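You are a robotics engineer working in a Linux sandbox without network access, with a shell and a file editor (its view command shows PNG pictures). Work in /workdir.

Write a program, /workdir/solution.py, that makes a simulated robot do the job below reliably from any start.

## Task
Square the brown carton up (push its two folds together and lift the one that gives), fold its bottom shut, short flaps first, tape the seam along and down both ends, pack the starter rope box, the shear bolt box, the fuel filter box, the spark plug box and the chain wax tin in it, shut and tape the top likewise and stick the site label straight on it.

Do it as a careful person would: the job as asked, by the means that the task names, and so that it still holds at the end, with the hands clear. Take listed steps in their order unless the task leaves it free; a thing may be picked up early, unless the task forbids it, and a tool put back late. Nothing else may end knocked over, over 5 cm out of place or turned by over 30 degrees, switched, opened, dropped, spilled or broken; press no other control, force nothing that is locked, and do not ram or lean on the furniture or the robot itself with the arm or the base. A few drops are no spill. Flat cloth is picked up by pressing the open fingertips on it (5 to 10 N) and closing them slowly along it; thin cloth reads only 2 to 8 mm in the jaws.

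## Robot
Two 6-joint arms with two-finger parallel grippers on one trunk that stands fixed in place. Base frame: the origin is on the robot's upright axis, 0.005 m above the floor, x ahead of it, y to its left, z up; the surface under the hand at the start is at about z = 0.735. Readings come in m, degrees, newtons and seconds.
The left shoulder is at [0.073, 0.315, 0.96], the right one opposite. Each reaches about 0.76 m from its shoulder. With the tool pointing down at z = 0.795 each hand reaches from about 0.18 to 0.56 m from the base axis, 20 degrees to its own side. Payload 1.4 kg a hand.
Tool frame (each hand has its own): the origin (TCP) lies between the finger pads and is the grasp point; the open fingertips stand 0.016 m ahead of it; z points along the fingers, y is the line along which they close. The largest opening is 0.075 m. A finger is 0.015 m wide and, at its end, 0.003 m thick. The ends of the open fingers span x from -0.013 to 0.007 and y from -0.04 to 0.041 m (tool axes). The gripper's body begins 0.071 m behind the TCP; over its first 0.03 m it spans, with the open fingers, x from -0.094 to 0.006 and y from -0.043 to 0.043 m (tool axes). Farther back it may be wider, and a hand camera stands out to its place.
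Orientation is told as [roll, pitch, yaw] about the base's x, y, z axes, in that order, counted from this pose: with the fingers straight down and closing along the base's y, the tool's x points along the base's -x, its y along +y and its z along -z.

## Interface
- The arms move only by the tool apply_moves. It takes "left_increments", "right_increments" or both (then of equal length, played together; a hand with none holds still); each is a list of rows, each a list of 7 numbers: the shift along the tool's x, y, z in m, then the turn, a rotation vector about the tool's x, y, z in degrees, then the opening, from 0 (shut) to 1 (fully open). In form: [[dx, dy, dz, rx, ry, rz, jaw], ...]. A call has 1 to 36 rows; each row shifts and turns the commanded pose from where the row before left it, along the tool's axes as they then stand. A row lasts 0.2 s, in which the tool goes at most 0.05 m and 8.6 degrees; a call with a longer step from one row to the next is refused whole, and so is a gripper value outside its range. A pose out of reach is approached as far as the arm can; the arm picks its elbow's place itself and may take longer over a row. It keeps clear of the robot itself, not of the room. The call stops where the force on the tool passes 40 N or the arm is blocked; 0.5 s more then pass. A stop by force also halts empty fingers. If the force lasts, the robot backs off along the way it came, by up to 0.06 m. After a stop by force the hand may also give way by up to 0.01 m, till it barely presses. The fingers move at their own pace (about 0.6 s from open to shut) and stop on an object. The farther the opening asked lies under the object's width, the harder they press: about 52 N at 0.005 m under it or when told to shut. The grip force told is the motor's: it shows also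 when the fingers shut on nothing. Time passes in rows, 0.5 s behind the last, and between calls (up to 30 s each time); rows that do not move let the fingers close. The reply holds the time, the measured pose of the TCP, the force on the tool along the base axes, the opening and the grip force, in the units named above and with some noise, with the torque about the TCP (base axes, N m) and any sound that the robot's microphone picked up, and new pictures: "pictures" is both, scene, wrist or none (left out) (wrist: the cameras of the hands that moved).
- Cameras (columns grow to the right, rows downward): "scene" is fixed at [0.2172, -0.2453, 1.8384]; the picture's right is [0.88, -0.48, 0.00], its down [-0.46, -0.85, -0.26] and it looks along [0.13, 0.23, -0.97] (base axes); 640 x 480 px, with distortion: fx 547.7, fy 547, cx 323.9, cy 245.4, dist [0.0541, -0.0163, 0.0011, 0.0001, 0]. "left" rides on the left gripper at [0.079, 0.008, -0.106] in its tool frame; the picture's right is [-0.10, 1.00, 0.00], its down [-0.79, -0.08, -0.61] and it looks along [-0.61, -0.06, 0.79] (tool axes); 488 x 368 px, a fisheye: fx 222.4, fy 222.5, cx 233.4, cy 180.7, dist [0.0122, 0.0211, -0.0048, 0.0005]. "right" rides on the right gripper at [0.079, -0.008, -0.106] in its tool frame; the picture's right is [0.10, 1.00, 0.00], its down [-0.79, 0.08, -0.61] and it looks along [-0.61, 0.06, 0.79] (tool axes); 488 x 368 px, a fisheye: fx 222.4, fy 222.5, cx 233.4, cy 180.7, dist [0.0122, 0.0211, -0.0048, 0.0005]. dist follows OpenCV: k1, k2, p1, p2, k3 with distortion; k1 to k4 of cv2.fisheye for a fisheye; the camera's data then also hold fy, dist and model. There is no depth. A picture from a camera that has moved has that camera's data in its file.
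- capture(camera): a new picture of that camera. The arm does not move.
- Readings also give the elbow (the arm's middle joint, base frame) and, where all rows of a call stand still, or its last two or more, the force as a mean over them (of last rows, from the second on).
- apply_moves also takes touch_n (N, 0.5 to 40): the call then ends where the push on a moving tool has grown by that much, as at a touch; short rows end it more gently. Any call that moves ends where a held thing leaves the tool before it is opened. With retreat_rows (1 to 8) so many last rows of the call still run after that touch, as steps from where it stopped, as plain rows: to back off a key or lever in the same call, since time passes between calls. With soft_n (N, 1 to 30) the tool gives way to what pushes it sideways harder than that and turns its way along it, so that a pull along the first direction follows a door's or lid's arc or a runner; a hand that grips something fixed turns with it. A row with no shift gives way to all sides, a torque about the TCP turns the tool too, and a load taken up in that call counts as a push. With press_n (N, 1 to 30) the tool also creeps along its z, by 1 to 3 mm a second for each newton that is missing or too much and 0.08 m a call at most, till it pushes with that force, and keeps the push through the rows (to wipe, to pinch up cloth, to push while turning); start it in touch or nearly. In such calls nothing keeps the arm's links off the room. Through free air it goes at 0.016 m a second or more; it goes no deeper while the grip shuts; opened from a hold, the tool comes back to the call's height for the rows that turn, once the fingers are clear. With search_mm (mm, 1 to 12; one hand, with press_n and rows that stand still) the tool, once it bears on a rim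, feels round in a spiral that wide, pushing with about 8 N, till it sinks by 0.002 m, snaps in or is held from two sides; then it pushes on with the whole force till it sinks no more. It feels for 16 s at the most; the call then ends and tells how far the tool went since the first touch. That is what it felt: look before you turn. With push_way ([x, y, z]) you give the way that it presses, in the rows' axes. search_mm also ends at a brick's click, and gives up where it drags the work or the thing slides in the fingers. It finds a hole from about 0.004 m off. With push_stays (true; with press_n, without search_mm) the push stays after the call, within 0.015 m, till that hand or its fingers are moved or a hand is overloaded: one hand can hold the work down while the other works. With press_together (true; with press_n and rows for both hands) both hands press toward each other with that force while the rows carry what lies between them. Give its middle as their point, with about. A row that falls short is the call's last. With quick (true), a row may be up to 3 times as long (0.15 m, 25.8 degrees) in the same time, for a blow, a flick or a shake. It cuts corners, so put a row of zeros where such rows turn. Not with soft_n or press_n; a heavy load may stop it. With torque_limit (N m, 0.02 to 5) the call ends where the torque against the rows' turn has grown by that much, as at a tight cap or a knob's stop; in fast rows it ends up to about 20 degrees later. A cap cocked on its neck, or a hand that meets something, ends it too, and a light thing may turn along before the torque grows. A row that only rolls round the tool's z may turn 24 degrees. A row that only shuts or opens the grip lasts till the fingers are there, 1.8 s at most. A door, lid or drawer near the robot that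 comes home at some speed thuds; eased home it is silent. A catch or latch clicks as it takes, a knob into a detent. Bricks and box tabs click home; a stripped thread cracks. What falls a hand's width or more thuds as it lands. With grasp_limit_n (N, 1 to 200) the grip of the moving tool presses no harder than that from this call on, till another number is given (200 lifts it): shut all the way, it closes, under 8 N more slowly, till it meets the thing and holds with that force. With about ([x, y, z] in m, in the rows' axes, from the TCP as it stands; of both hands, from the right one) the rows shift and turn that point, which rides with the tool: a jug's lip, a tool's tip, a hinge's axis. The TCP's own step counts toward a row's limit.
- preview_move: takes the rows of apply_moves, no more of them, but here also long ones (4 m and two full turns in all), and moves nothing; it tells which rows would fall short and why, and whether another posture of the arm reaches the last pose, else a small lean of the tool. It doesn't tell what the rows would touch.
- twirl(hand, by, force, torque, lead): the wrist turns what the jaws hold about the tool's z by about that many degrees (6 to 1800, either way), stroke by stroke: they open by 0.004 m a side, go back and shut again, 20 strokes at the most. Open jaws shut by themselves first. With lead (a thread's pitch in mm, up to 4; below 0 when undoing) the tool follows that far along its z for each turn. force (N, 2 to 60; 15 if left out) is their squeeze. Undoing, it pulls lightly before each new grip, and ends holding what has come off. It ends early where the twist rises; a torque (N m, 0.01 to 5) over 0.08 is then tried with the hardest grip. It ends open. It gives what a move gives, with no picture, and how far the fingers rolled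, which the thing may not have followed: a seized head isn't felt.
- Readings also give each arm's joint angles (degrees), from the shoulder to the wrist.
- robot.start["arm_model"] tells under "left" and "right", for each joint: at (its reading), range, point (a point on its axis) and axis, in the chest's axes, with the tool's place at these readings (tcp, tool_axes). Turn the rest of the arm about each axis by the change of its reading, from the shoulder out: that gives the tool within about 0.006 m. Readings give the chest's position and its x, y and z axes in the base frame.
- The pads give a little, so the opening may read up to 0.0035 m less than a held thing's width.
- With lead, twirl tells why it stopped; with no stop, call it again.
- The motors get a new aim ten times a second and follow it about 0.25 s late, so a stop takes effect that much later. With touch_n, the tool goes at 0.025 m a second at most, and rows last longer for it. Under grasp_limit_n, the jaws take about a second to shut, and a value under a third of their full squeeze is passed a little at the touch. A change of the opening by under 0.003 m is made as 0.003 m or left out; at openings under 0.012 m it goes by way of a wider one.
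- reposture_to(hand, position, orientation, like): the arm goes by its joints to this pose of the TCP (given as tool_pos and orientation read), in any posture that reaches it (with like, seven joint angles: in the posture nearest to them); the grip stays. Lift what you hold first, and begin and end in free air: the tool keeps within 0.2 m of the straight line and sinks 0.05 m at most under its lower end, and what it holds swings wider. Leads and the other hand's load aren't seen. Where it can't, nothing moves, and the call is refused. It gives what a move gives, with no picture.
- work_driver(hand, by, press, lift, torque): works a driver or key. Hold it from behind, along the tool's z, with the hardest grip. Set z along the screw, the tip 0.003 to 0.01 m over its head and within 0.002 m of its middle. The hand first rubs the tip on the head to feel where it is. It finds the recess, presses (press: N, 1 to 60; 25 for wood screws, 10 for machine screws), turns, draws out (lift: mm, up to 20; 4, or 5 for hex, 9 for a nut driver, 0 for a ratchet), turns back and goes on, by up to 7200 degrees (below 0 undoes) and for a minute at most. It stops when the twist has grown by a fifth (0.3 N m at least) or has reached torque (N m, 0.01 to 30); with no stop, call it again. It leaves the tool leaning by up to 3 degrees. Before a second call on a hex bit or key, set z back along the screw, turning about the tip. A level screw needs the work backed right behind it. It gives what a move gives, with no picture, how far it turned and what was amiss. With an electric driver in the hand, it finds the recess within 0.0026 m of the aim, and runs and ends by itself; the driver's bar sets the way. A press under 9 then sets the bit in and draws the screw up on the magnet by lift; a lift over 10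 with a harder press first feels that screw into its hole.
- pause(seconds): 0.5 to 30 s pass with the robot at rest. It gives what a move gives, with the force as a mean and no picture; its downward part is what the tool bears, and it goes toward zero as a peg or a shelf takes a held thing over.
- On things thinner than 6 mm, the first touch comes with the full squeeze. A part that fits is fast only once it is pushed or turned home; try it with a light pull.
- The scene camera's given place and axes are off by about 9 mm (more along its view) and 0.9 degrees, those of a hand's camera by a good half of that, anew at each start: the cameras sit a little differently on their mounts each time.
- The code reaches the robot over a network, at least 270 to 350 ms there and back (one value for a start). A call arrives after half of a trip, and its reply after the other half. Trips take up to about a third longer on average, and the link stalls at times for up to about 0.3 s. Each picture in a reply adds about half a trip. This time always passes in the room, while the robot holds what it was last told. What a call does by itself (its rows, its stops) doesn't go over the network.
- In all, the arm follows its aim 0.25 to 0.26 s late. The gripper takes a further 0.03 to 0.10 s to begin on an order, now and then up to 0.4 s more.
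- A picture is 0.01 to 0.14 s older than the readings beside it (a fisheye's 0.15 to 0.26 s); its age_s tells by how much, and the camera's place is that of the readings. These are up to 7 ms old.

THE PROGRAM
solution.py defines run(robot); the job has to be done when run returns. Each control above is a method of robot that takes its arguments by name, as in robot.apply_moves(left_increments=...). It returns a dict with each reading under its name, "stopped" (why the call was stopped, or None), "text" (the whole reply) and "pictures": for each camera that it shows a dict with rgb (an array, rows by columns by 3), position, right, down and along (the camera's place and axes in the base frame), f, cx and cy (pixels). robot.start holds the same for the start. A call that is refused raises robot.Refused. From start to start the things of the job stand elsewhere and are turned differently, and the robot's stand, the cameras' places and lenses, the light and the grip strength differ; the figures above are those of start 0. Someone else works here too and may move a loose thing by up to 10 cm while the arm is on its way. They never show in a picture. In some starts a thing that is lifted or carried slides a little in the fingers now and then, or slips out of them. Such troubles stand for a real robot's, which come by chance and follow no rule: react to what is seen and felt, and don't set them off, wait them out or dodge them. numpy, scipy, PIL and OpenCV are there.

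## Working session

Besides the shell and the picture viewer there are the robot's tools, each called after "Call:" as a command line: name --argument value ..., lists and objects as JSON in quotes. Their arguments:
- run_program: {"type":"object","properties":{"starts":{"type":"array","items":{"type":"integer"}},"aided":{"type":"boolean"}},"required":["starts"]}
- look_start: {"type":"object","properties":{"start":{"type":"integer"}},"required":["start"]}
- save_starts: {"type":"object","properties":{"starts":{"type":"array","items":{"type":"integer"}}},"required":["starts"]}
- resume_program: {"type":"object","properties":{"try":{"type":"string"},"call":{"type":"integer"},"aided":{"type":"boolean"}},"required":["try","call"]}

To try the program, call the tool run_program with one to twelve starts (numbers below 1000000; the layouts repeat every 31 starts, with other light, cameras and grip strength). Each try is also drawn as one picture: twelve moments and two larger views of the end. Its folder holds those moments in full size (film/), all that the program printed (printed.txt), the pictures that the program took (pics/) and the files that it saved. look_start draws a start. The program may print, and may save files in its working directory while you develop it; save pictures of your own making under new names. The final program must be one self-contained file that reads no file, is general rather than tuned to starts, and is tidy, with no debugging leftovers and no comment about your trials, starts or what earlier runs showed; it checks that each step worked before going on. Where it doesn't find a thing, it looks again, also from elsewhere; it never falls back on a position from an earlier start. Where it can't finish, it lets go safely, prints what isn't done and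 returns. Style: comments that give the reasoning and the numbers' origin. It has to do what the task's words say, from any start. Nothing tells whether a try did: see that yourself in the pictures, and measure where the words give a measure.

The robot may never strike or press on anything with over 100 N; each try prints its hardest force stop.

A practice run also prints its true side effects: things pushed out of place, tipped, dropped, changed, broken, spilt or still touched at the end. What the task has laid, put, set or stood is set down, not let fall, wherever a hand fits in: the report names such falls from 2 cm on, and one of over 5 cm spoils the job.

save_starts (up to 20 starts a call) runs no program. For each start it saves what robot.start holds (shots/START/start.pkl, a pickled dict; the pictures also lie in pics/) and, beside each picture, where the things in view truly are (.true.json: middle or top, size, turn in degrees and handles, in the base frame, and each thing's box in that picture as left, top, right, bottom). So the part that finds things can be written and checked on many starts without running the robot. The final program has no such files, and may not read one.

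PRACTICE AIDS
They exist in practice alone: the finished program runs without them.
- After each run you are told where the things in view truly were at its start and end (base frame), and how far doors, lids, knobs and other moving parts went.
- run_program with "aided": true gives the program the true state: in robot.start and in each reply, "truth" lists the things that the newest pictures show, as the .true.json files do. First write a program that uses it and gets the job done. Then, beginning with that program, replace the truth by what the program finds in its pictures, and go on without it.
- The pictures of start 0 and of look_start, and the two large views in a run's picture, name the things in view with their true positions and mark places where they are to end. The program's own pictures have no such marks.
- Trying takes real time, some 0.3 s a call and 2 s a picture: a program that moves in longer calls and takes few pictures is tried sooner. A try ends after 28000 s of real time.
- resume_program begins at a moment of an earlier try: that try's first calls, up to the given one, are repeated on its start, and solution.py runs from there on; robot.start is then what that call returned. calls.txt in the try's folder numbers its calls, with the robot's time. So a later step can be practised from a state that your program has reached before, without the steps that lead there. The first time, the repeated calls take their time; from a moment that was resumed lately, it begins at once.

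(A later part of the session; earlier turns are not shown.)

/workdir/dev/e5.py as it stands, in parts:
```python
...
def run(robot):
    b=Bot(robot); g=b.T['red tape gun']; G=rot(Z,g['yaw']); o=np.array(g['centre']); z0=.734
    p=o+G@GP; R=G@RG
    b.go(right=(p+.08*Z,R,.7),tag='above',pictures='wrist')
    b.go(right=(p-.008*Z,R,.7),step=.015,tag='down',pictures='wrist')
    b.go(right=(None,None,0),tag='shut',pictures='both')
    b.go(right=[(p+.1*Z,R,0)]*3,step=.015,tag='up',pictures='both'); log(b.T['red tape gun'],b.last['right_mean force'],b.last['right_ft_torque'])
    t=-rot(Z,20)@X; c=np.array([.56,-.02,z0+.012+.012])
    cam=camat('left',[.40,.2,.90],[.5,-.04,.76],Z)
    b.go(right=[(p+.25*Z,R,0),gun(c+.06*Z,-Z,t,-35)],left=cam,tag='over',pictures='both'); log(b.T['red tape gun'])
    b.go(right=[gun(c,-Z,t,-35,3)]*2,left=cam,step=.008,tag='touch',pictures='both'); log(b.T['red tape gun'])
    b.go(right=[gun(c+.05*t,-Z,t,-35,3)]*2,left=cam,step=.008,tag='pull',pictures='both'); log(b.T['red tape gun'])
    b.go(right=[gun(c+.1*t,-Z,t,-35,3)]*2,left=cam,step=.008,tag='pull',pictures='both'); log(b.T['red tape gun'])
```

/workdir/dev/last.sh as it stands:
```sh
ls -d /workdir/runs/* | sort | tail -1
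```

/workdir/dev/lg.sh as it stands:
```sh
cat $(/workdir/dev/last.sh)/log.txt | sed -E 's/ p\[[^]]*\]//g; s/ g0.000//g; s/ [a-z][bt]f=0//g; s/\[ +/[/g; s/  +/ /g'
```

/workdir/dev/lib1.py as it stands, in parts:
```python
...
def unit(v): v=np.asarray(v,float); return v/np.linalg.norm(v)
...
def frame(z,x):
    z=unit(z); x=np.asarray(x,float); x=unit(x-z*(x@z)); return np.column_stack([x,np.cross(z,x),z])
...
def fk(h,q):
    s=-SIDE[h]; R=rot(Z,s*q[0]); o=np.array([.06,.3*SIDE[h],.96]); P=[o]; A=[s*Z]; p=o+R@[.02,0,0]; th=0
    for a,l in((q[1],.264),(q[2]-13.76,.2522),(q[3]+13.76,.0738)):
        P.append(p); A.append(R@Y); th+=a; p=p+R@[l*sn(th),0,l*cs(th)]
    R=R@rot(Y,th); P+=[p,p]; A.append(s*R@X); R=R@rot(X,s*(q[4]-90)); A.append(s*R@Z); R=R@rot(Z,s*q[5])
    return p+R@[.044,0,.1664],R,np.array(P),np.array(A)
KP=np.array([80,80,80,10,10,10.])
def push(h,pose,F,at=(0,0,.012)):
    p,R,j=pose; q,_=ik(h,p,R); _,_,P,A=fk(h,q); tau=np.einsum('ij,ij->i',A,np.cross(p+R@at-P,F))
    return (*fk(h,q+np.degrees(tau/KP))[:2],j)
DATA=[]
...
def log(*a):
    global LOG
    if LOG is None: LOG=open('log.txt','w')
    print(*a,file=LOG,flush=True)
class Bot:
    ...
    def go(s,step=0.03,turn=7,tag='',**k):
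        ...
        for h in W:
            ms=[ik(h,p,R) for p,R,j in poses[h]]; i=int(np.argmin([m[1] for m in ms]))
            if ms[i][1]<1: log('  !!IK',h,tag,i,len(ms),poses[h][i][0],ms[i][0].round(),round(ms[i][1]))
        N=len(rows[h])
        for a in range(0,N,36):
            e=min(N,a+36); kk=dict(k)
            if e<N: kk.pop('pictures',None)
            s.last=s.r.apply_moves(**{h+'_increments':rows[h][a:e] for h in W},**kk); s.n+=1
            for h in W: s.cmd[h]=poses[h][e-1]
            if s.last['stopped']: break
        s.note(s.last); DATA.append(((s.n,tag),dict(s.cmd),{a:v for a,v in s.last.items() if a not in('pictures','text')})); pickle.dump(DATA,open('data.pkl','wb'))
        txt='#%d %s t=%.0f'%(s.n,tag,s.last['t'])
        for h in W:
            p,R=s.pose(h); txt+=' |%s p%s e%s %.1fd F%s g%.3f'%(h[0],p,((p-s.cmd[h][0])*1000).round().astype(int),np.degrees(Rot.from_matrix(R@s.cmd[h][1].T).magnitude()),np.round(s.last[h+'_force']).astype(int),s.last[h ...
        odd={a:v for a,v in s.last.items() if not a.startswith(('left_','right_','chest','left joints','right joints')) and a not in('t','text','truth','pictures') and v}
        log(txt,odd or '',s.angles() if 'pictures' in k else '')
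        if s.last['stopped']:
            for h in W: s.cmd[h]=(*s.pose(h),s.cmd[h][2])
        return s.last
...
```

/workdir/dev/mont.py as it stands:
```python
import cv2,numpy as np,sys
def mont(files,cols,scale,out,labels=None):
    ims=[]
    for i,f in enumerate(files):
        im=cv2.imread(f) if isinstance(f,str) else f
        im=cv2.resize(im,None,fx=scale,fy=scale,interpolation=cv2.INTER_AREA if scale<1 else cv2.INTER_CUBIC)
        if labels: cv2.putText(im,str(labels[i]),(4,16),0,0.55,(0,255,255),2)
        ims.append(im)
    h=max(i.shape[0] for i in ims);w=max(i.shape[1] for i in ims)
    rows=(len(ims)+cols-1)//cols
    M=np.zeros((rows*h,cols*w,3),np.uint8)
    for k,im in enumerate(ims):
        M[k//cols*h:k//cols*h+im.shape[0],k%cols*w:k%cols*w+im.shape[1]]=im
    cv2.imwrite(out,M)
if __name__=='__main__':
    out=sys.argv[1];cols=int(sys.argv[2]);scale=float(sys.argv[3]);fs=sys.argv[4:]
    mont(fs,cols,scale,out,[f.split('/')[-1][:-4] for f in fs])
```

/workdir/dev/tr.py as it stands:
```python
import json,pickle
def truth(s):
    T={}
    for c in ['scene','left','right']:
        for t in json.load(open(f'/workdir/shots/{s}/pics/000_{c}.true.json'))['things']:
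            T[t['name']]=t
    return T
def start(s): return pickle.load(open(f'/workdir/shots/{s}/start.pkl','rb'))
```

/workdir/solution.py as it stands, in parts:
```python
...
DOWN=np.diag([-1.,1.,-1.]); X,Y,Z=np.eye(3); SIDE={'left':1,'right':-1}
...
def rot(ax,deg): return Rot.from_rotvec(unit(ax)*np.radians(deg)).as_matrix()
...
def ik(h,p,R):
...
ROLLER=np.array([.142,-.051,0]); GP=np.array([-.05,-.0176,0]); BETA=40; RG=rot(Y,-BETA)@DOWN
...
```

```bash
cd /workdir && python3 - <<'EOF'
exec(open('/workdir/solution.py').read())
for BETA in (0,20,40):
  RG=rot(Y,-BETA)@DOWN
  print('beta',BETA)
  for yw in range(-150,181,30):
    t=-rot(Z,yw)@X; c=np.array([.48,-.05,.80])
    print('%5d'%yw,' '.join('%4d'%ik('right',*(lambda Zg:(lambda Xg:(lambda G:(c+G@(GP-ROLLER),G@RG))(np.column_stack([Xg,np.cross(Zg,Xg),Zg])))(rot(Zg,-al)@-Z))(np.cross(t,-Z)))[1] for al in range(-100,101,20)))
EOF
```

```text
beta 0
 -150 -216 -196 -164 -122  -77  -76  -58  -43  -34  -30  -34
 -120    4    5   -2  -22  -42  -62  -42  -22  -22  -29  -29
  -90   14   16   -2  -22  -42  -62  -42  -22  -26  -33  -34
  -60  -11   -6   -2  -22  -42  -62  -42  -22   -8  -13  -17
  -30  -31  -23  -11  -22  -42  -62  -42  -22   -2   11    8
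    0  -29  -20   -5  -22  -42  -62  -42  -22   -2    4   -4
   30  -29  -34  -45  -62  -77  -83 -131 -171 -200 -216 -219
   60  -62  -67  -72  -78 -112 -150 -188 -221 -246 -261 -265
   90 -149 -142 -142 -151 -167 -188 -212 -234 -253 -266 -272
  120 -224 -213 -203 -196 -192 -194 -199 -208 -219 -230 -241
  150 -262 -247 -228 -206 -184 -165 -151 -145 -147 -157 -174
  180 -259 -242 -214 -180 -142 -105  -75  -71  -66  -61  -80
beta 20
 -150 -277 -251 -209 -153  -86  -44  -12    2    7   -4  -35
 -120 -198 -167 -112  -36    3    1    2    6   -7  -38  -49
  -90    5   -1  -35  -53  -57  -45  -32  -18  -13  -33  -43
  -60  -12    6  -10  -29  -45  -60  -48  -32  -11   -1  -17
  -30  -40  -22    0  -16  -29  -41  -53  -56  -37    0    4
    0  -51  -26   13    6    2    1    2  -74 -138 -183 -202
   30  -32   -7    5    0  -25  -67 -136 -195 -241 -269 -280
   60  -65  -63  -62  -59  -98 -149 -201 -248 -284 -308 -318
   90 -151 -136 -134 -144 -164 -192 -223 -253 -280 -301 -313
  120 -246 -230 -215 -203 -198 -198 -204 -215 -230 -247 -264
  150 -302 -282 -256 -227 -196 -168 -148 -137 -139 -153 -177
  180 -312 -290 -255 -210 -159 -107  -60  -57  -57  -57  -63
beta 40
 -150 -329 -301 -252 -183  -99  -29   16   27   16    5  -78
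 -120 -257 -225 -170  -93  -10    9    8    9   -2  -52  -62
  -90 -143 -100  -24  -30  -34  -34  -30  -22   -8  -23  -45
  -60  -26   -6  -36  -47  -53  -59  -59  -52  -40   -6  -25
  -30  -43   -9   -6  -18  -25  -29  -29  -26  -43 -111 -150
    0  -67  -37   12   10    8   10  -45 -130 -196 -240 -260
   30  -79    7   18   27   10  -57 -147 -223 -281 -318 -333
   60  -64  -36  -26  -39  -67 -135 -204 -265 -313 -346 -360
   90 -139 -116 -109 -118 -142 -177 -217 -258 -294 -322 -339
  120 -254 -231 -210 -193 -184 -182 -190 -205 -226 -249 -272
  150 -328 -304 -271 -232 -191 -154 -126 -112 -114 -134 -166
  180 -354 -328 -285 -229 -163  -94  -41  -25  -21  -37  -63
```

```bash
cd /workdir && sed -i 's/t=-rot(Z,20)@X; c=np.array(\[.56,-.02/t=-rot(Z,15)@X; c=np.array([.55,-.02/; s/camat(.left.,\[.40,.2,.90\],\[.5,-.04,.76\],Z)/camat("left",[.44,.22,.90],[.52,-.04,.76],Z)/' dev/e5.py && cat dev/lib1.py dev/e5.py > solution.py
```

```text
(no output)
```

Call:
run_program --starts '[27]' --aided true

```text
start 27: the program ran to its end; ended at 27 s after 8 calls; force stops 0; side effects: sp gun is still touched; picture: runs/014_start27/film.png
truly, at the start (base frame, m): brown carton middle [0.522, 0.052, 0.736], turned -84.0 degrees; starter rope box middle [0.53, 0.295, 0.746], turned -68.0 degrees; brown carton inside top [0.478, 0.047, 0.813], turned -84.0 degrees; shear bolt box middle [0.501, 0.492, 0.749], turned 57.0 degrees; fuel filter box middle [0.413, 0.349, 0.753], turned -27.0 degrees; spark plug box middle [0.375, 0.026, 0.747], turned 103.0 degrees; chain wax tin middle [0.483, -0.448, 0.752], turned -67.0 degrees; site label middle [0.669, 0.297, 0.809], turned -93.0 degrees; red tape gun middle [0.55, -0.296, 0.763], turned 11.0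 degrees; brown carton right bottom flap middle [0.457, -0.141, 0.739], turned to -0.0 degrees (shut 90.0, open 0.0); brown carton back bottom flap middle [0.449, -0.106, 0.745], turned to 0.0 degrees (shut 90.0, open 0.0); brown carton right wall middle [0.542, -0.132, 0.739], turned to 2.0 degrees (shut 90.0, open 0.0); brown carton back wall middle [0.538, -0.097, 0.745], turned to 178.0 degrees (shut 90.0, open 0.0)
truly, at the end (base frame, m): brown carton middle [0.522, 0.052, 0.736], turned -84.0 degrees; starter rope box middle [0.53, 0.295, 0.746], turned -68.0 degrees; brown carton inside top [0.478, 0.047, 0.813], turned -84.0 degrees; shear bolt box middle [0.501, 0.492, 0.749], turned 57.0 degrees; fuel filter box middle [0.413, 0.349, 0.753], turned -27.0 degrees; spark plug box middle [0.375, 0.026, 0.747], turned 103.0 degrees; chain wax tin middle [0.483, -0.448, 0.752], turned -67.0 degrees; site label middle [0.669, 0.297, 0.809], turned -93.0 degrees; red tape gun middle [0.423, -0.062, 0.903], turned 9.0 degrees; brown carton left bottom flap middle [0.434, 0.078, 0.742], turned to 0.0 degrees (shut 90.0, open 0.0); brown carton left wall middle [0.518, 0.087, 0.742], turned to 2.0 degrees (shut 90.0, open 0.0); brown carton front bottom flap middle [0.434, 0.043, 0.736], turned to 0.0 degrees (shut 90.0, open 0.0); brown carton left top flap middle [0.603, 0.096, 0.742], turned to 0.0 degrees (shut 90.0, open 0.0); brown carton front top flap middle [0.61, 0.061, 0.736], turned to 0.0 degrees (shut 90.0, open 0.0); brown carton back bottom flap middle [0.449, -0.106, 0.745], turned to 0.5 degrees (shut 90.0, open 0.0); brown carton back wall middle [0.538, -0.097, 0.745], turned to 178.0 degrees (shut 90.0, open 0.0)
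truly, parts that move: brown carton right bottom flap turns from 90 (shut) to 0 (open) degrees: -0 at the start, -0 to -0 on the way, -0 at the end; brown carton back bottom flap turns from 90 (shut) to 0 (open) degrees: 0 at the start, 0 to 0.5 on the way, 0.5 at the end; brown carton right wall turns from 90 (shut) to 0 (open) degrees: 2 at the start, 2 to 2 on the way, 2 at the end; brown carton back wall turns from 90 (shut) to 0 (open) degrees: 178 at the start, 178 to 178 on the way, 178 at the end; brown carton back top flap turns from 90 (shut) to 0 (open) degrees: 0 at the start, 0 to 0 on the way, 0 at the end; brown carton front bottom flap turns from 90 (shut) to 0 (open) degrees: 0 at the start, 0 to 0 on the way, 0 at the end; brown carton front top flap turns from 90 (shut) to 0 (open) degrees: 0 at the start, 0 to 0 on the way, 0 at the end; brown carton left bottom flap turns from 90 (shut) to 0 (open) degrees: 0 at the start, 0 to 0 on the way, 0 at the end
```

```bash
cd /workdir && dev/lg.sh; python3 dev/sm.py -c left,right,scene -f 3 -p .5,-.05,.8 -s 400 -n 5
```

```text
#1 above t=2 |r e[2 -4 4] 0.8d F[0 -1 2] g0.053 bw=178 rw=2 in=[0.478, 0.047, 0.813] -84.0
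#2 down t=4 |r e[3 -4 5] 0.6d F[0 -1 2] g0.053 bw=178 rw=2 in=[0.478, 0.047, 0.813] -84.0
#3 shut t=6 |r e[3 -2 4] 0.4d F[0 -1 2] g0.022 bw=178 rw=2 in=[0.478, 0.047, 0.813] -84.0
#4 up t=9 |r e[-26 -1 -31] 6.7d F[0 0 -5] g0.022 bw=178 in=[0.478, 0.047, 0.813] -84.0
{'name': 'red tape gun', 'centre': [0.521, -0.299, 0.83], 'size': [0.307, 0.125, 0.058], 'yaw': 10.0, 'tilt': 6, 'foot_top_z': [0.785, 0.875], 'handles': [[0.433, -0.332, 0.839]]} [-0.16, -0.31, -6.2] [-0.15, 0.23, 0.07]
#5 over t=17 |l e[-2 4 3] 0.9d F[-3 2 0] g0.075 |r e[-2 -5 -32] 7.4d F[6 0 -5] g0.022 bw=178 lw=2 in=[0.478, 0.047, 0.813] -84.0
{'name': 'red tape gun', 'centre': [0.509, -0.049, 0.922], 'size': [0.307, 0.125, 0.058], 'yaw': 0.0, 'tilt': 84, 'foot_top_z': [0.754, 1.089], 'handles': [[0.45, -0.052, 0.996]]}
#6 touch t=20 |l e[-2 4 3] 0.9d F[-3 2 -1] g0.075 |r e[8 3 25] 5.0d F[0 0 4] g0.022 bw=178 lw=2 in=[0.478, 0.047, 0.813] -84.0
{'name': 'red tape gun', 'centre': [0.516, -0.041, 0.905], 'size': [0.307, 0.125, 0.058], 'yaw': 7.0, 'tilt': 86, 'foot_top_z': [0.741, 1.068], 'handles': [[0.45, -0.051, 0.973]]}
#7 pull t=23 |l e[-2 4 3] 0.9d F[-5 2 0] g0.075 |r e[13 5 20] 7.5d F[3 1 3] g0.022 bw=178 lw=2 in=[0.478, 0.047, 0.813] -84.0
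{'name': 'red tape gun', 'centre': [0.474, -0.049, 0.903], 'size': [0.307, 0.125, 0.058], 'yaw': 9.0, 'tilt': 86, 'foot_top_z': [0.741, 1.065], 'handles': [[0.405, -0.061, 0.968]]}
#8 pull t=26 |l e[-2 4 3] 0.9d F[-4 2 0] g0.075 |r e[11 5 19] 6.9d F[2 1 2] g0.022 bw=178 lw=2 in=[0.478, 0.047, 0.813] -84.0
{'name': 'red tape gun', 'centre': [0.423, -0.062, 0.903], 'size': [0.307, 0.125, 0.058], 'yaw': 9.0, 'tilt': 87, 'foot_top_z': [0.741, 1.065], 'handles': [[0.355, -0.075, 0.968]]}
```

View /workdir/v/a.png

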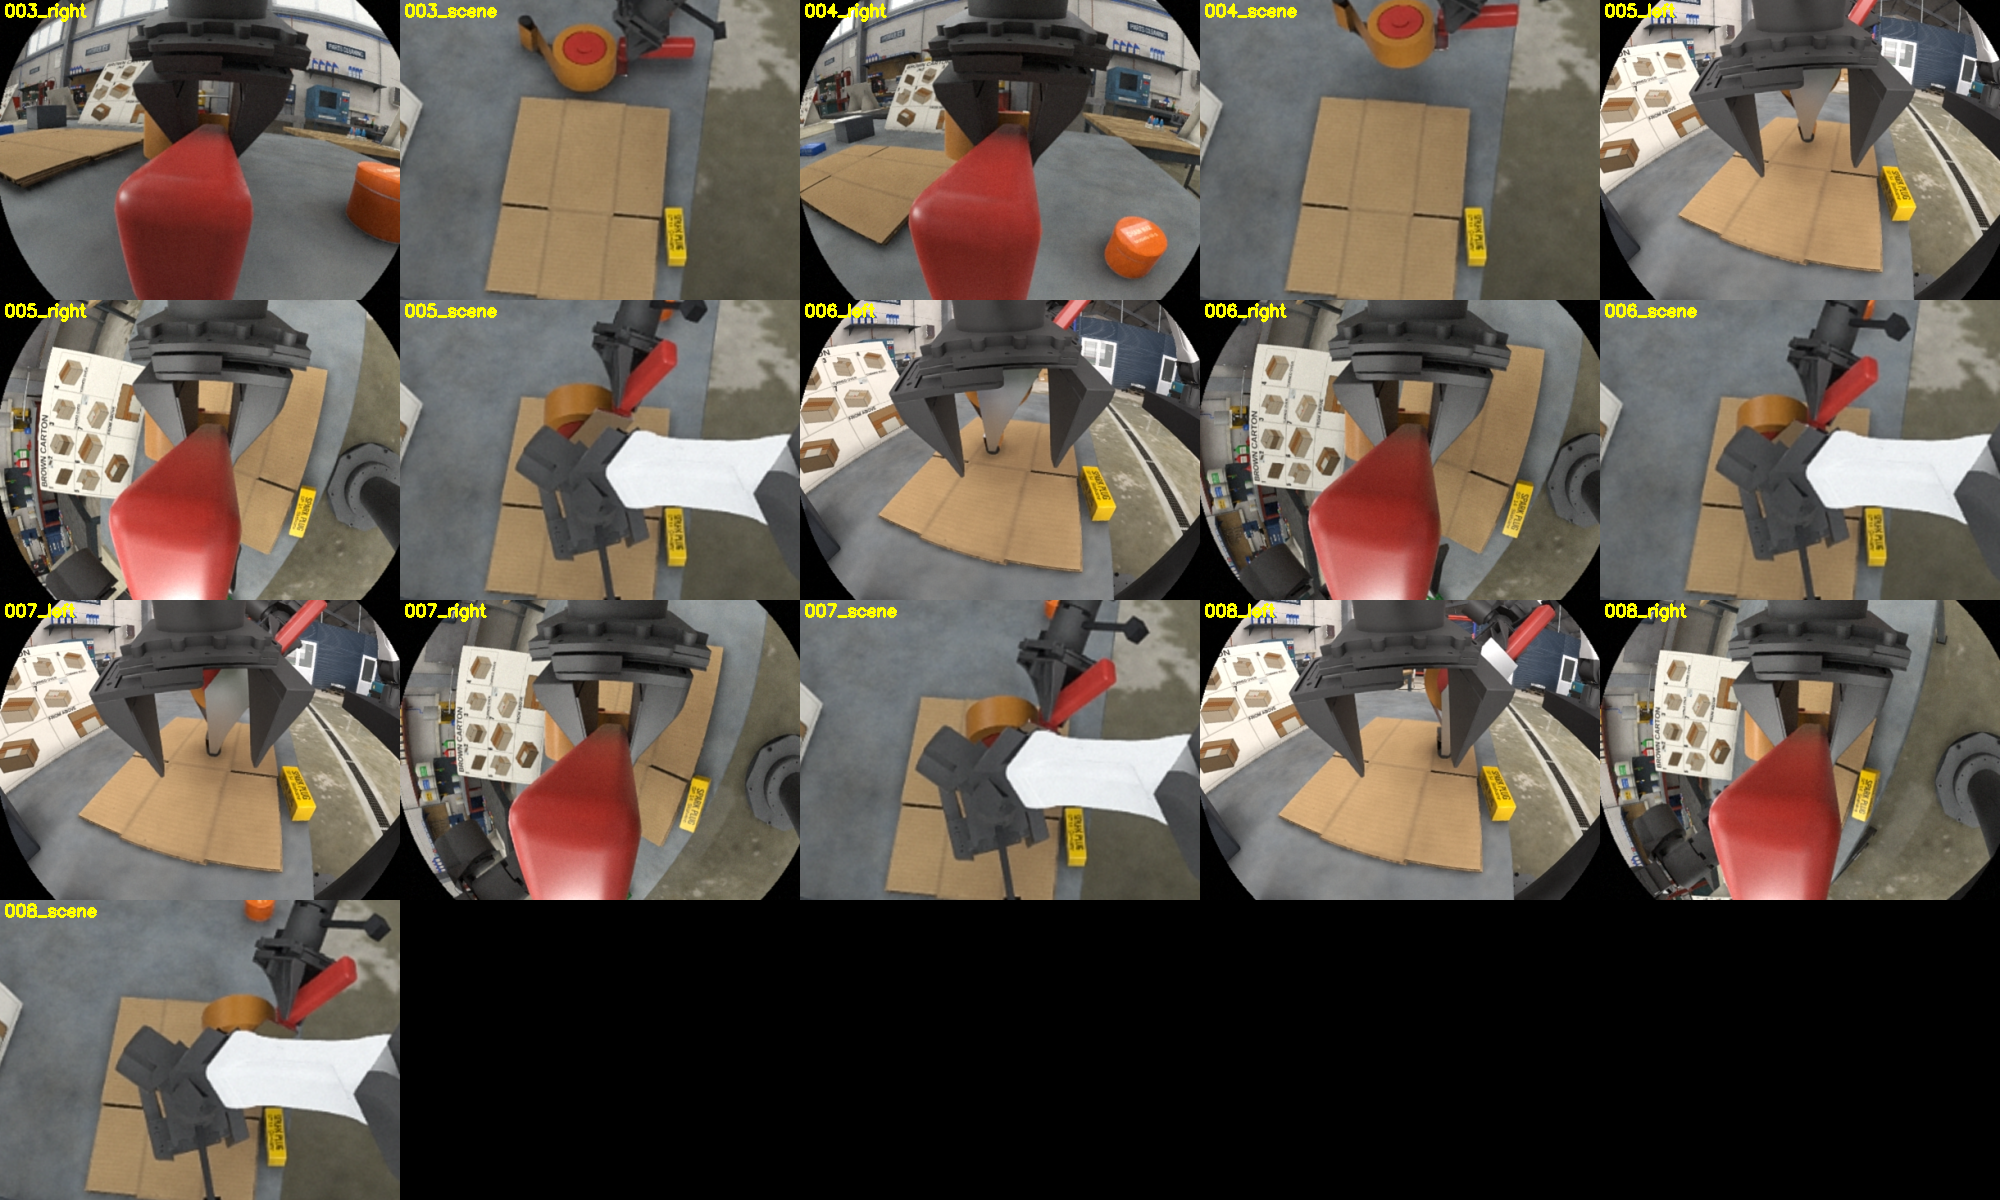

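```bash
cd /workdir && python3 - <<'EOF'
import cv2,numpy as np
ims=[]
for n in (5,6,7):
    im=cv2.imread('runs/014_start27/pics/%03d_left.png'%n)[::-1,::-1]
    ims.append(cv2.resize(im[100:220,200:310],None,fx=4.5,fy=4.5,interpolation=cv2.INTER_CUBIC))
cv2.imwrite('v/a.png',np.hstack(ims))
EOF
ls runs/014_start27 runs/014_start27/film; python3 -c "
import cv2;print(cv2.imread('/workdir/runs/014_start27/film.png').shape)
import glob
for f in sorted(glob.glob('/workdir/runs/014_start27/film/*'))[-3:]: print(f,cv2.imread(f).shape)"
```

```text
runs/014_start27:
calls.txt
data.pkl
film
film.png
log.txt
pics
printed.txt
solution.py

runs/014_start27/film:
00_0s.png
01_6s.png
02_6s.png
03_9s.png
04_17s.png
05_17s.png
06_20s.png
07_20s.png
08_23s.png
09_26s.png
10_26s.png
11_27s.png
(1000, 1280, 3)
/workdir/runs/014_start27/film/09_26s.png (400, 640, 3)
/workdir/runs/014_start27/film/10_26s.png (400, 640, 3)
/workdir/runs/014_start27/film/11_27s.png (400, 640, 3)
```

View /workdir/v/a.png

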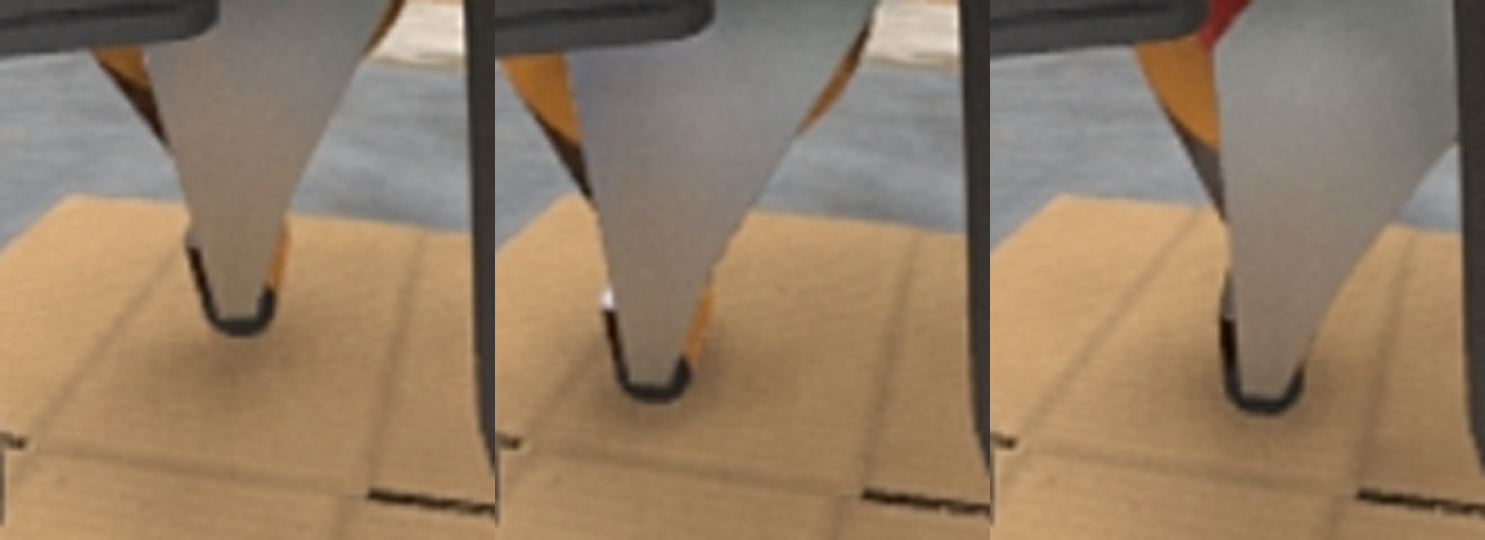

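View /workdir/runs/014_start27/film.png

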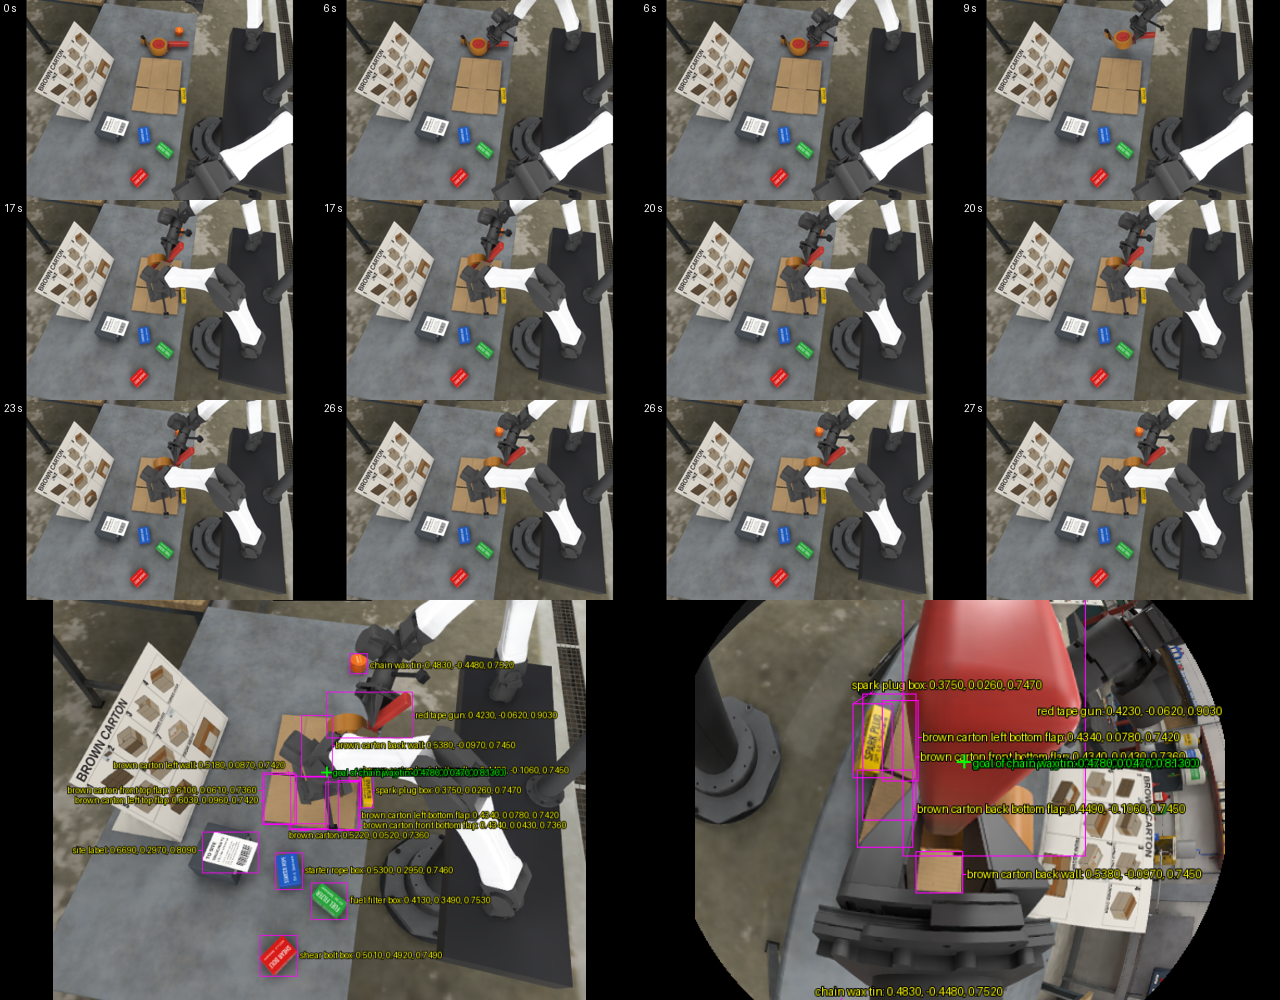

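```bash
cd /workdir && python3 - <<'EOF'
s=open('dev/lib1.py').read()
s=s.replace('''def push(h,pose,F,at=(0,0,.012)):
    p,R,j=pose; q,_=ik(h,p,R); _,_,P,A=fk(h,q); tau=np.einsum('ij,ij->i',A,np.cross(p+R@at-P,F))
''','''def push(h,pose,F,at=(0,0,.012),F2=(0,0,0),at2=(0,0,0)):
    p,R,j=pose; q,_=ik(h,p,R); _,_,P,A=fk(h,q); tau=np.einsum('ij,ij->i',A,np.cross(p+R@at-P,F)+np.cross(p+R@at2-P,F2))
''')
s+='''ROLLER=np.array([.142,-.051,0]); GP=np.array([-.05,-.0176,0]); BETA=40; RG=rot(Y,-BETA)@DOWN; COM=np.array([.015,-.005,0])
def gun(c,n,t,al,F=0,W=4.3,T=0):
    Zg=np.cross(t,n); Xg=rot(Zg,-al)@n; G=np.column_stack([Xg,np.cross(Zg,Xg),Zg]); pose=(c+G@(GP-ROLLER),G@RG,0)
    return push('right',pose,F*n+T*t,RG.T@(ROLLER-GP),W*Z,RG.T@(COM-GP))
def camat(h,pos,target,up,low=0):
    s=SIDE[h]; a=unit([-.61,-.06*s,.79]); C=frame(a,[-.79,-.08*s,-.61])@rot(Y,-low); R=frame(np.array(target)-pos,up)@C.T
    return (np.array(pos)-R@[.079,.008*s,-.106],R,1)
'''
open('dev/lib1.py','w').write(s)
EOF
cat > dev/e5.py <<'EOF'
def run(robot):
    b=Bot(robot); g=b.T['red tape gun']; G=rot(Z,g['yaw']); o=np.array(g['centre']); z0=.734
    u=rot(Z,-84)@X; v=np.cross(Z,u); A=np.array([.478,.047,z0])+.045*v-.11*u
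    p=o+G@GP; R=G@RG; hd=o+G@[.12,-.04,0]
    def gl(): g=b.T['red tape gun']; log('    gun',g['centre'],g['yaw'],g['tilt'],g['foot_top_z'])
    b.go(right=camat('right',hd+[-.005,0,.16],hd,X,-10),tag='head',pictures='wrist')
    b.go(right=camat('right',hd+[-.01,.08,.14],hd,X,-10),tag='head',pictures='wrist')
    b.go(right=camat('right',hd+[-.01,-.1,.13],hd,X,-10),tag='head',pictures='wrist')
    b.go(right=[(p+.15*Z,R,.7),(p+.08*Z,R,.7)],tag='above')
    b.go(right=(p-.005*Z,R,.7),step=.015,tag='down')
    b.go(right=(None,None,0),tag='shut')
    t=-v; c=A+.11*u+.04*v+.024*Z
    cam=camat('left',[.42,.33,.93],[.5,.04,.76],Z,25)
    b.go(right=[(p+.25*Z,R,0),gun(c+.06*Z,-Z,t,-50)],left=cam,tag='over',pictures='both'); gl()
    for al,F,d in ((-50,8,1),(-30,12,-1)):
        b.go(right=gun(c+.01*Z,-Z,t,al),step=.01)
        b.go(right=[gun(c,-Z,t,al,F)]*8,left=cam,step=.008,tag='touch',pictures='scene'); gl()
        b.go(right=[gun(c+.08*t*d,-Z,t,al,F)]*2,left=cam,step=.005,tag='pull',pictures='both'); gl(); c=c+.08*t*d
        b.go(right=[gun(c+.03*Z,-Z,t,al)]*2,left=cam,step=.008,tag='lift',pictures='both'); gl()
EOF
cat dev/lib1.py dev/e5.py > solution.py
```

```text
(no output)
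```

Call:
run_program --starts '[27]' --aided true

```text
start 27: the program ran to its end; ended at 47 s after 15 calls; force stops 0; side effects: none; picture: runs/015_start27/film.png
truly, at the start (base frame, m): brown carton middle [0.522, 0.052, 0.736], turned -84.0 degrees; starter rope box middle [0.53, 0.295, 0.746], turned -68.0 degrees; brown carton inside top [0.478, 0.047, 0.813], turned -84.0 degrees; shear bolt box middle [0.501, 0.492, 0.749], turned 57.0 degrees; fuel filter box middle [0.413, 0.349, 0.753], turned -27.0 degrees; spark plug box middle [0.375, 0.026, 0.747], turned 103.0 degrees; chain wax tin middle [0.483, -0.448, 0.752], turned -67.0 degrees; site label middle [0.669, 0.297, 0.809], turned -93.0 degrees; red tape gun middle [0.55, -0.296, 0.763], turned 11.0 degrees; brown carton right bottom flap middle [0.457, -0.141, 0.739], turned to -0.0 degrees (shut 90.0, open 0.0); brown carton back bottom flap middle [0.449, -0.106, 0.745], turned to 0.0 degrees (shut 90.0, open 0.0); brown carton right wall middle [0.542, -0.132, 0.739], turned to 2.0 degrees (shut 90.0, open 0.0); brown carton back wall middle [0.538, -0.097, 0.745], turned to 178.0 degrees (shut 90.0, open 0.0)
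truly, at the end (base frame, m): brown carton middle [0.522, 0.052, 0.736], turned -84.0 degrees; starter rope box middle [0.53, 0.295, 0.746], turned -68.0 degrees; brown carton inside top [0.478, 0.047, 0.813], turned -84.0 degrees; shear bolt box middle [0.501, 0.492, 0.749], turned 57.0 degrees; fuel filter box middle [0.413, 0.349, 0.753], turned -27.0 degrees; spark plug box middle [0.375, 0.026, 0.747], turned 103.0 degrees; chain wax tin middle [0.483, -0.448, 0.752], turned -67.0 degrees; site label middle [0.669, 0.297, 0.809], turned -93.0 degrees; brown carton right bottom flap middle [0.457, -0.141, 0.739], turned to -0.0 degrees (shut 90.0, open 0.0); brown carton back bottom flap middle [0.449, -0.106, 0.745], turned to 0.0 degrees (shut 90.0, open 0.0); red tape gun middle [0.55, -0.296, 0.763], turned 11.0 degrees; brown carton right wall middle [0.542, -0.132, 0.739], turned to 2.0 degrees (shut 90.0, open 0.0); brown carton back wall middle [0.538, -0.097, 0.745], turned to 178.0 degrees (shut 90.0, open 0.0); brown carton left bottom flap middle [0.434, 0.078, 0.742], turned to 0.0 degrees (shut 90.0, open 0.0)
truly, parts that move: brown carton right bottom flap turns from 90 (shut) to 0 (open) degrees: -0 at the start, -0 to -0 on the way, -0 at the end; brown carton back bottom flap turns from 90 (shut) to 0 (open) degrees: 0 at the start, 0 to 0 on the way, 0 at the end; brown carton right wall turns from 90 (shut) to 0 (open) degrees: 2 at the start, 2 to 2 on the way, 2 at the end; brown carton back wall turns from 90 (shut) to 0 (open) degrees: 178 at the start, 178 to 178 on the way, 178 at the end; brown carton back top flap turns from 90 (shut) to 0 (open) degrees: 0 at the start, 0 to 0 on the way, 0 at the end; brown carton right top flap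 turns from 90 (shut) to 0 (open) degrees: -0 at the start, -0 to -0 on the way, -0 at the end; brown carton left bottom flap turns from 90 (shut) to 0 (open) degrees: 0 at the start, 0 to 0 on the way, 0 at the end
```

```bash
cd /workdir && dev/lg.sh | sed 's/bw=.*in=/in=/'; python3 dev/sm.py -c left,scene -f 5 -p .5,.05,.8 -s 380 -n 4; python3 - <<'EOF'
import cv2,numpy as np,glob
R=sorted(glob.glob('/workdir/runs/*'))[-1]
ims=[]
for n in (1,2,3):
    im=cv2.imread(R+'/pics/%03d_right.png'%n)[::-1,::-1]
    ims.append(cv2.resize(im[80:260,170:340],None,fx=3,fy=3,interpolation=cv2.INTER_CUBIC))
cv2.imwrite('/workdir/v/b.png',np.hstack(ims))
EOF
```

```text
 !!IK right head 11 12 [0.649 -0.312 0.792] [-1. 92. 14. 120. 91. 5.] -257
#1 head t=1 |r e[-219 -114 125] 37.4d F[-6 0 -2] g0.075 {'right hand out of reach, approached as far as the arm can': 'row 3 (row 3: joint 4 at its end (1 is at the shoulder); short by 0.009 m and 1.0 degrees)'} in=[0.478, 0.047, 0.813] -84.0
 !!IK right head 4 5 [0.648 -0.297 0.789] [3. 93. 14. 122. 108. 30.] -258
#2 head t=3 |r e[-218 -115 118] 36.0d F[-1 -1 0] g0.075 in=[0.478, 0.047, 0.813] -84.0
 !!IK right head 9 10 [0.648 -0.332 0.789] [-7. 94. 14. 125. 70. -27.] -266
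#3 head t=6 |r e[-217 -98 123] 47.0d F[-1 0 -1] g0.075 {'right hand out of reach, approached as far as the arm can': 'row 6 (row 6: joint 4 at its end (1 is at the shoulder); short by 0.003 m and 3.0 degrees)'} in=[0.478, 0.047, 0.813] -84.0
 !!IK right above 0 16 [0.637 -0.331 0.799] [-7. 92. 14. 120. 69. -26.] -237
#4 above t=9 |r e[-225 -60 70] 35.0d F[2 -1 1] g0.053 {'right hand out of reach, approached as far as the arm can': 'row 12 (row 12: joint 3 at its end (1 is at the shoulder); short by 0.014 m and 7.0 degrees)'} 
#5 down t=10 |r e[-225 -61 152] 34.4d F[-1 2 2] g0.053 {'right hand out of reach, approached as far as the arm can': 'row 1 (row 1: joint 3 at its end (1 is at the shoulder); short by 0.012 m and 0.0 degrees)'} 
#6 shut t=12 |r e[-226 -61 151] 34.4d F[1 1 1] 
#7 over t=13 |l e[-160 210 60] 58.0d F[2 3 2] g0.075 |r e[-192 -402 -45] 128.4d F[2 -3 -2] {'right hand out of reach, approached as far as the arm can': "row 4 (row 4: the arm would meet the robot's body; short by 0.005 m and 0.0 degrees)"} in=[0.478, 0.047, 0.813] -84.0
 gun [0.55, -0.296, 0.763] 11.0 0 [0.734, 0.792]
#8 t=16 |r e[-172 -434 33] 127.6d F[-1 2 -2] 
#9 touch t=21 |l e[-160 210 60] 58.0d F[2 2 2] g0.075 |r e[-128 -486 194] 127.7d F[0 1 -1] in=[0.478, 0.047, 0.813] -84.0
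 gun [0.55, -0.296, 0.763] 11.0 0 [0.734, 0.792]
#10 pull t=25 |l e[-160 210 60] 58.0d F[2 2 1] g0.075 |r e[-111 -524 191] 128.1d F[1 0 -2] in=[0.478, 0.047, 0.813] -84.0
 gun [0.55, -0.296, 0.763] 11.0 0 [0.734, 0.792]
#11 lift t=30 |l e[-160 210 60] 58.0d F[1 2 1] g0.075 |r e[-159 -468 9] 129.1d F[1 0 0] in=[0.478, 0.047, 0.813] -84.0
 gun [0.55, -0.296, 0.763] 11.0 0 [0.734, 0.792]
#12 t=32 |r e[-188 -440 -6] 129.5d F[-2 -2 2] {'right hand out of reach, approached as far as the arm can': "row 5 (row 5: the arm would meet the robot's body; short by 0.005 m and 2.0 degrees)"} 
#13 touch t=37 |l e[-160 210 60] 58.0d F[2 2 1] g0.075 |r e[-132 -486 179] 129.1d F[-1 1 -1] in=[0.478, 0.047, 0.813] -84.0
 gun [0.55, -0.296, 0.763] 11.0 0 [0.734, 0.792]
#14 pull t=42 |l e[-160 210 60] 58.0d F[2 1 1] g0.075 |r e[-151 -447 188] 129.2d F[-1 0 -2] in=[0.478, 0.047, 0.813] -84.0
 gun [0.55, -0.296, 0.763] 11.0 0 [0.734, 0.792]
#15 lift t=47 |l e[-160 210 60] 58.0d F[3 1 1] g0.075 |r e[-216 -382 -32] 129.9d F[1 0 1] {'right hand out of reach, approached as far as the arm can': "row 18 (row 18: the arm would meet the robot's body; short by 0.008 m and 1.0 degrees)"} in=[0.478, 0.047, 0.813] -84.0
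 gun [0.55, -0.296, 0.763] 11.0 0 [0.734, 0.792]
```

View /workdir/v/a.png

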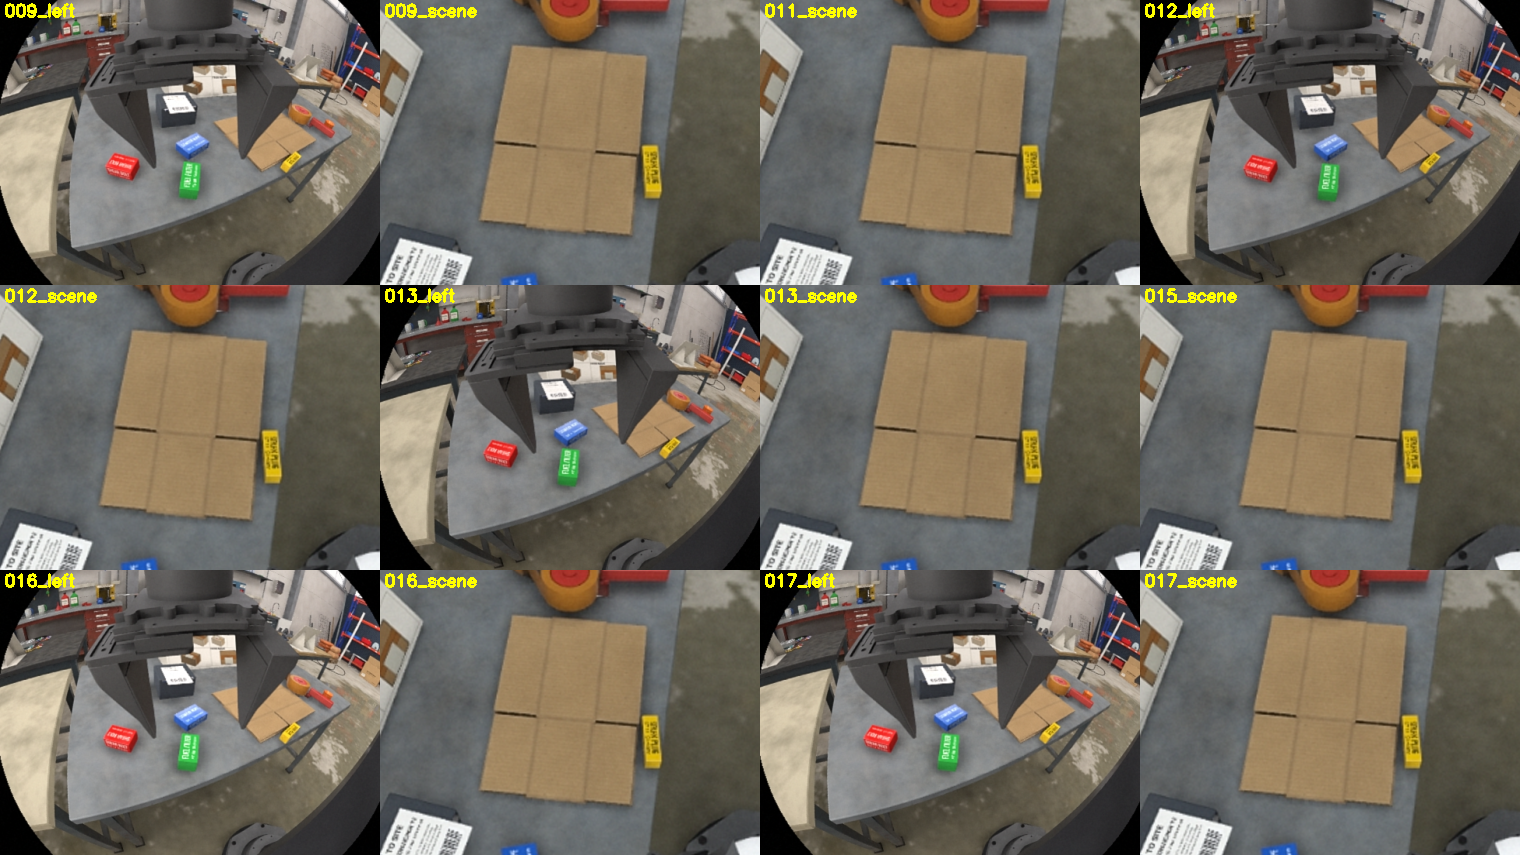

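View /workdir/v/b.png

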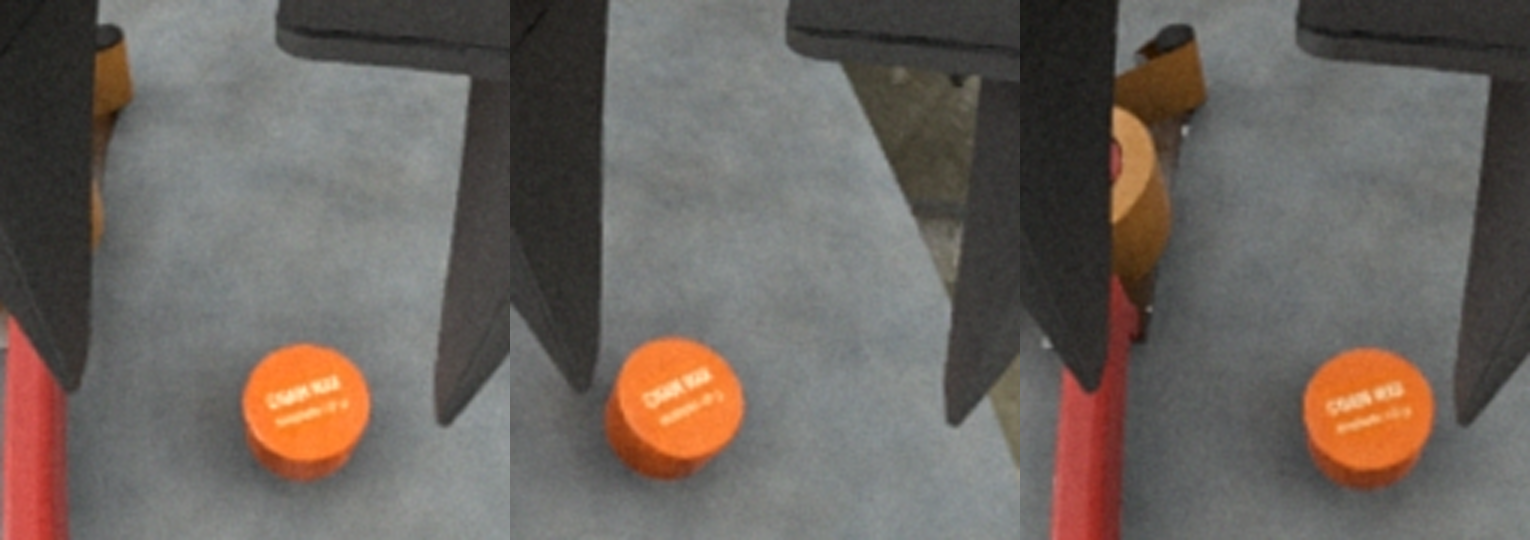

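```bash
cd /workdir
python3 - <<'EOF'
s=open('dev/lib1.py').read()
s=s.replace("""            for h in W: s.cmd[h]=poses[h][e-1]
            if s.last['stopped']: break
""","""            sh=[int(v.split()[1].strip(',')) for n,v in s.last.items() if 'out of reach' in n]
            for h in W: s.cmd[h]=poses[h][(a+min(sh) if sh else e)-1]
            if s.last['stopped'] or sh: break
""")
s=s.replace("q,_=ik(h,p,R); _,_,P,A=fk(h,q); tau","q,m=ik(h,p,R); _,_,P,A=fk(h,q); m<0 and log('  !!push',h,p,q.round(),round(m)); tau")
open('dev/lib1.py','w').write(s)
EOF
cat > dev/dry.py <<'EOF'
# kinematic dry run of an experiment: python3 dev/dry.py START
import sys,os;sys.path.insert(0,'/workdir/dev')
from tr import *
os.makedirs('/tmp/dry',exist_ok=True);os.chdir('/tmp/dry')
G={};exec(open('/workdir/solution.py').read(),G);np=G['np'];Rot=G['Rot'];s=int(sys.argv[1])
class Fake:
    def __init__(f):
        f.start=start(s);f.start['truth']=list(truth(s).values());f.P={h:[np.array(f.start[h+'_tool_pos']),G['rpy2R'](f.start[h+'_orientation'])] for h in('left','right')}
    def apply_moves(f,**k):
        r=dict(f.start);r['stopped']=None
        for h,P in f.P.items():
            for w in k.get(h+'_increments',[]): P[0]=P[0]+P[1]@w[:3];P[1]=P[1]@Rot.from_rotvec(w[3:6],degrees=True).as_matrix()
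            r[h+'_tool_pos']=P[0];r[h+'_orientation']=Rot.from_matrix(P[1]@G['DOWN']).as_euler('xyz',degrees=True);r[h+'_mean force']=[0,0,0]
        return r
    pause=capture=apply_moves
G['run'](Fake());print(''.join(l for l in open('log.txt') if '!!' in l) or 'dry ok')
EOF
cat > dev/b.sh <<'EOF'
cd /workdir; cat dev/lib1.py dev/$1.py > solution.py; python3 dev/dry.py ${2:-27}
EOF
chmod +x dev/b.sh
python3 - <<'EOF'
s=open('/workdir/dev/e5.py').read().split('\n')
s=[l for l in s if "tag='head'" not in l]
open('/workdir/dev/e5.py','w').write('\n'.join(s).replace("t=-v; c=A+.11*u+.04*v+.024*Z","t=-rot(Z,10)@v; c=A+.11*u+.04*v+.024*Z").replace("[.42,.33,.93],[.5,.04,.76],Z,25","[.36,.3,.93],[.5,.04,.76],Z,25"))
EOF
dev/b.sh e5
```

```text
dry ok
```

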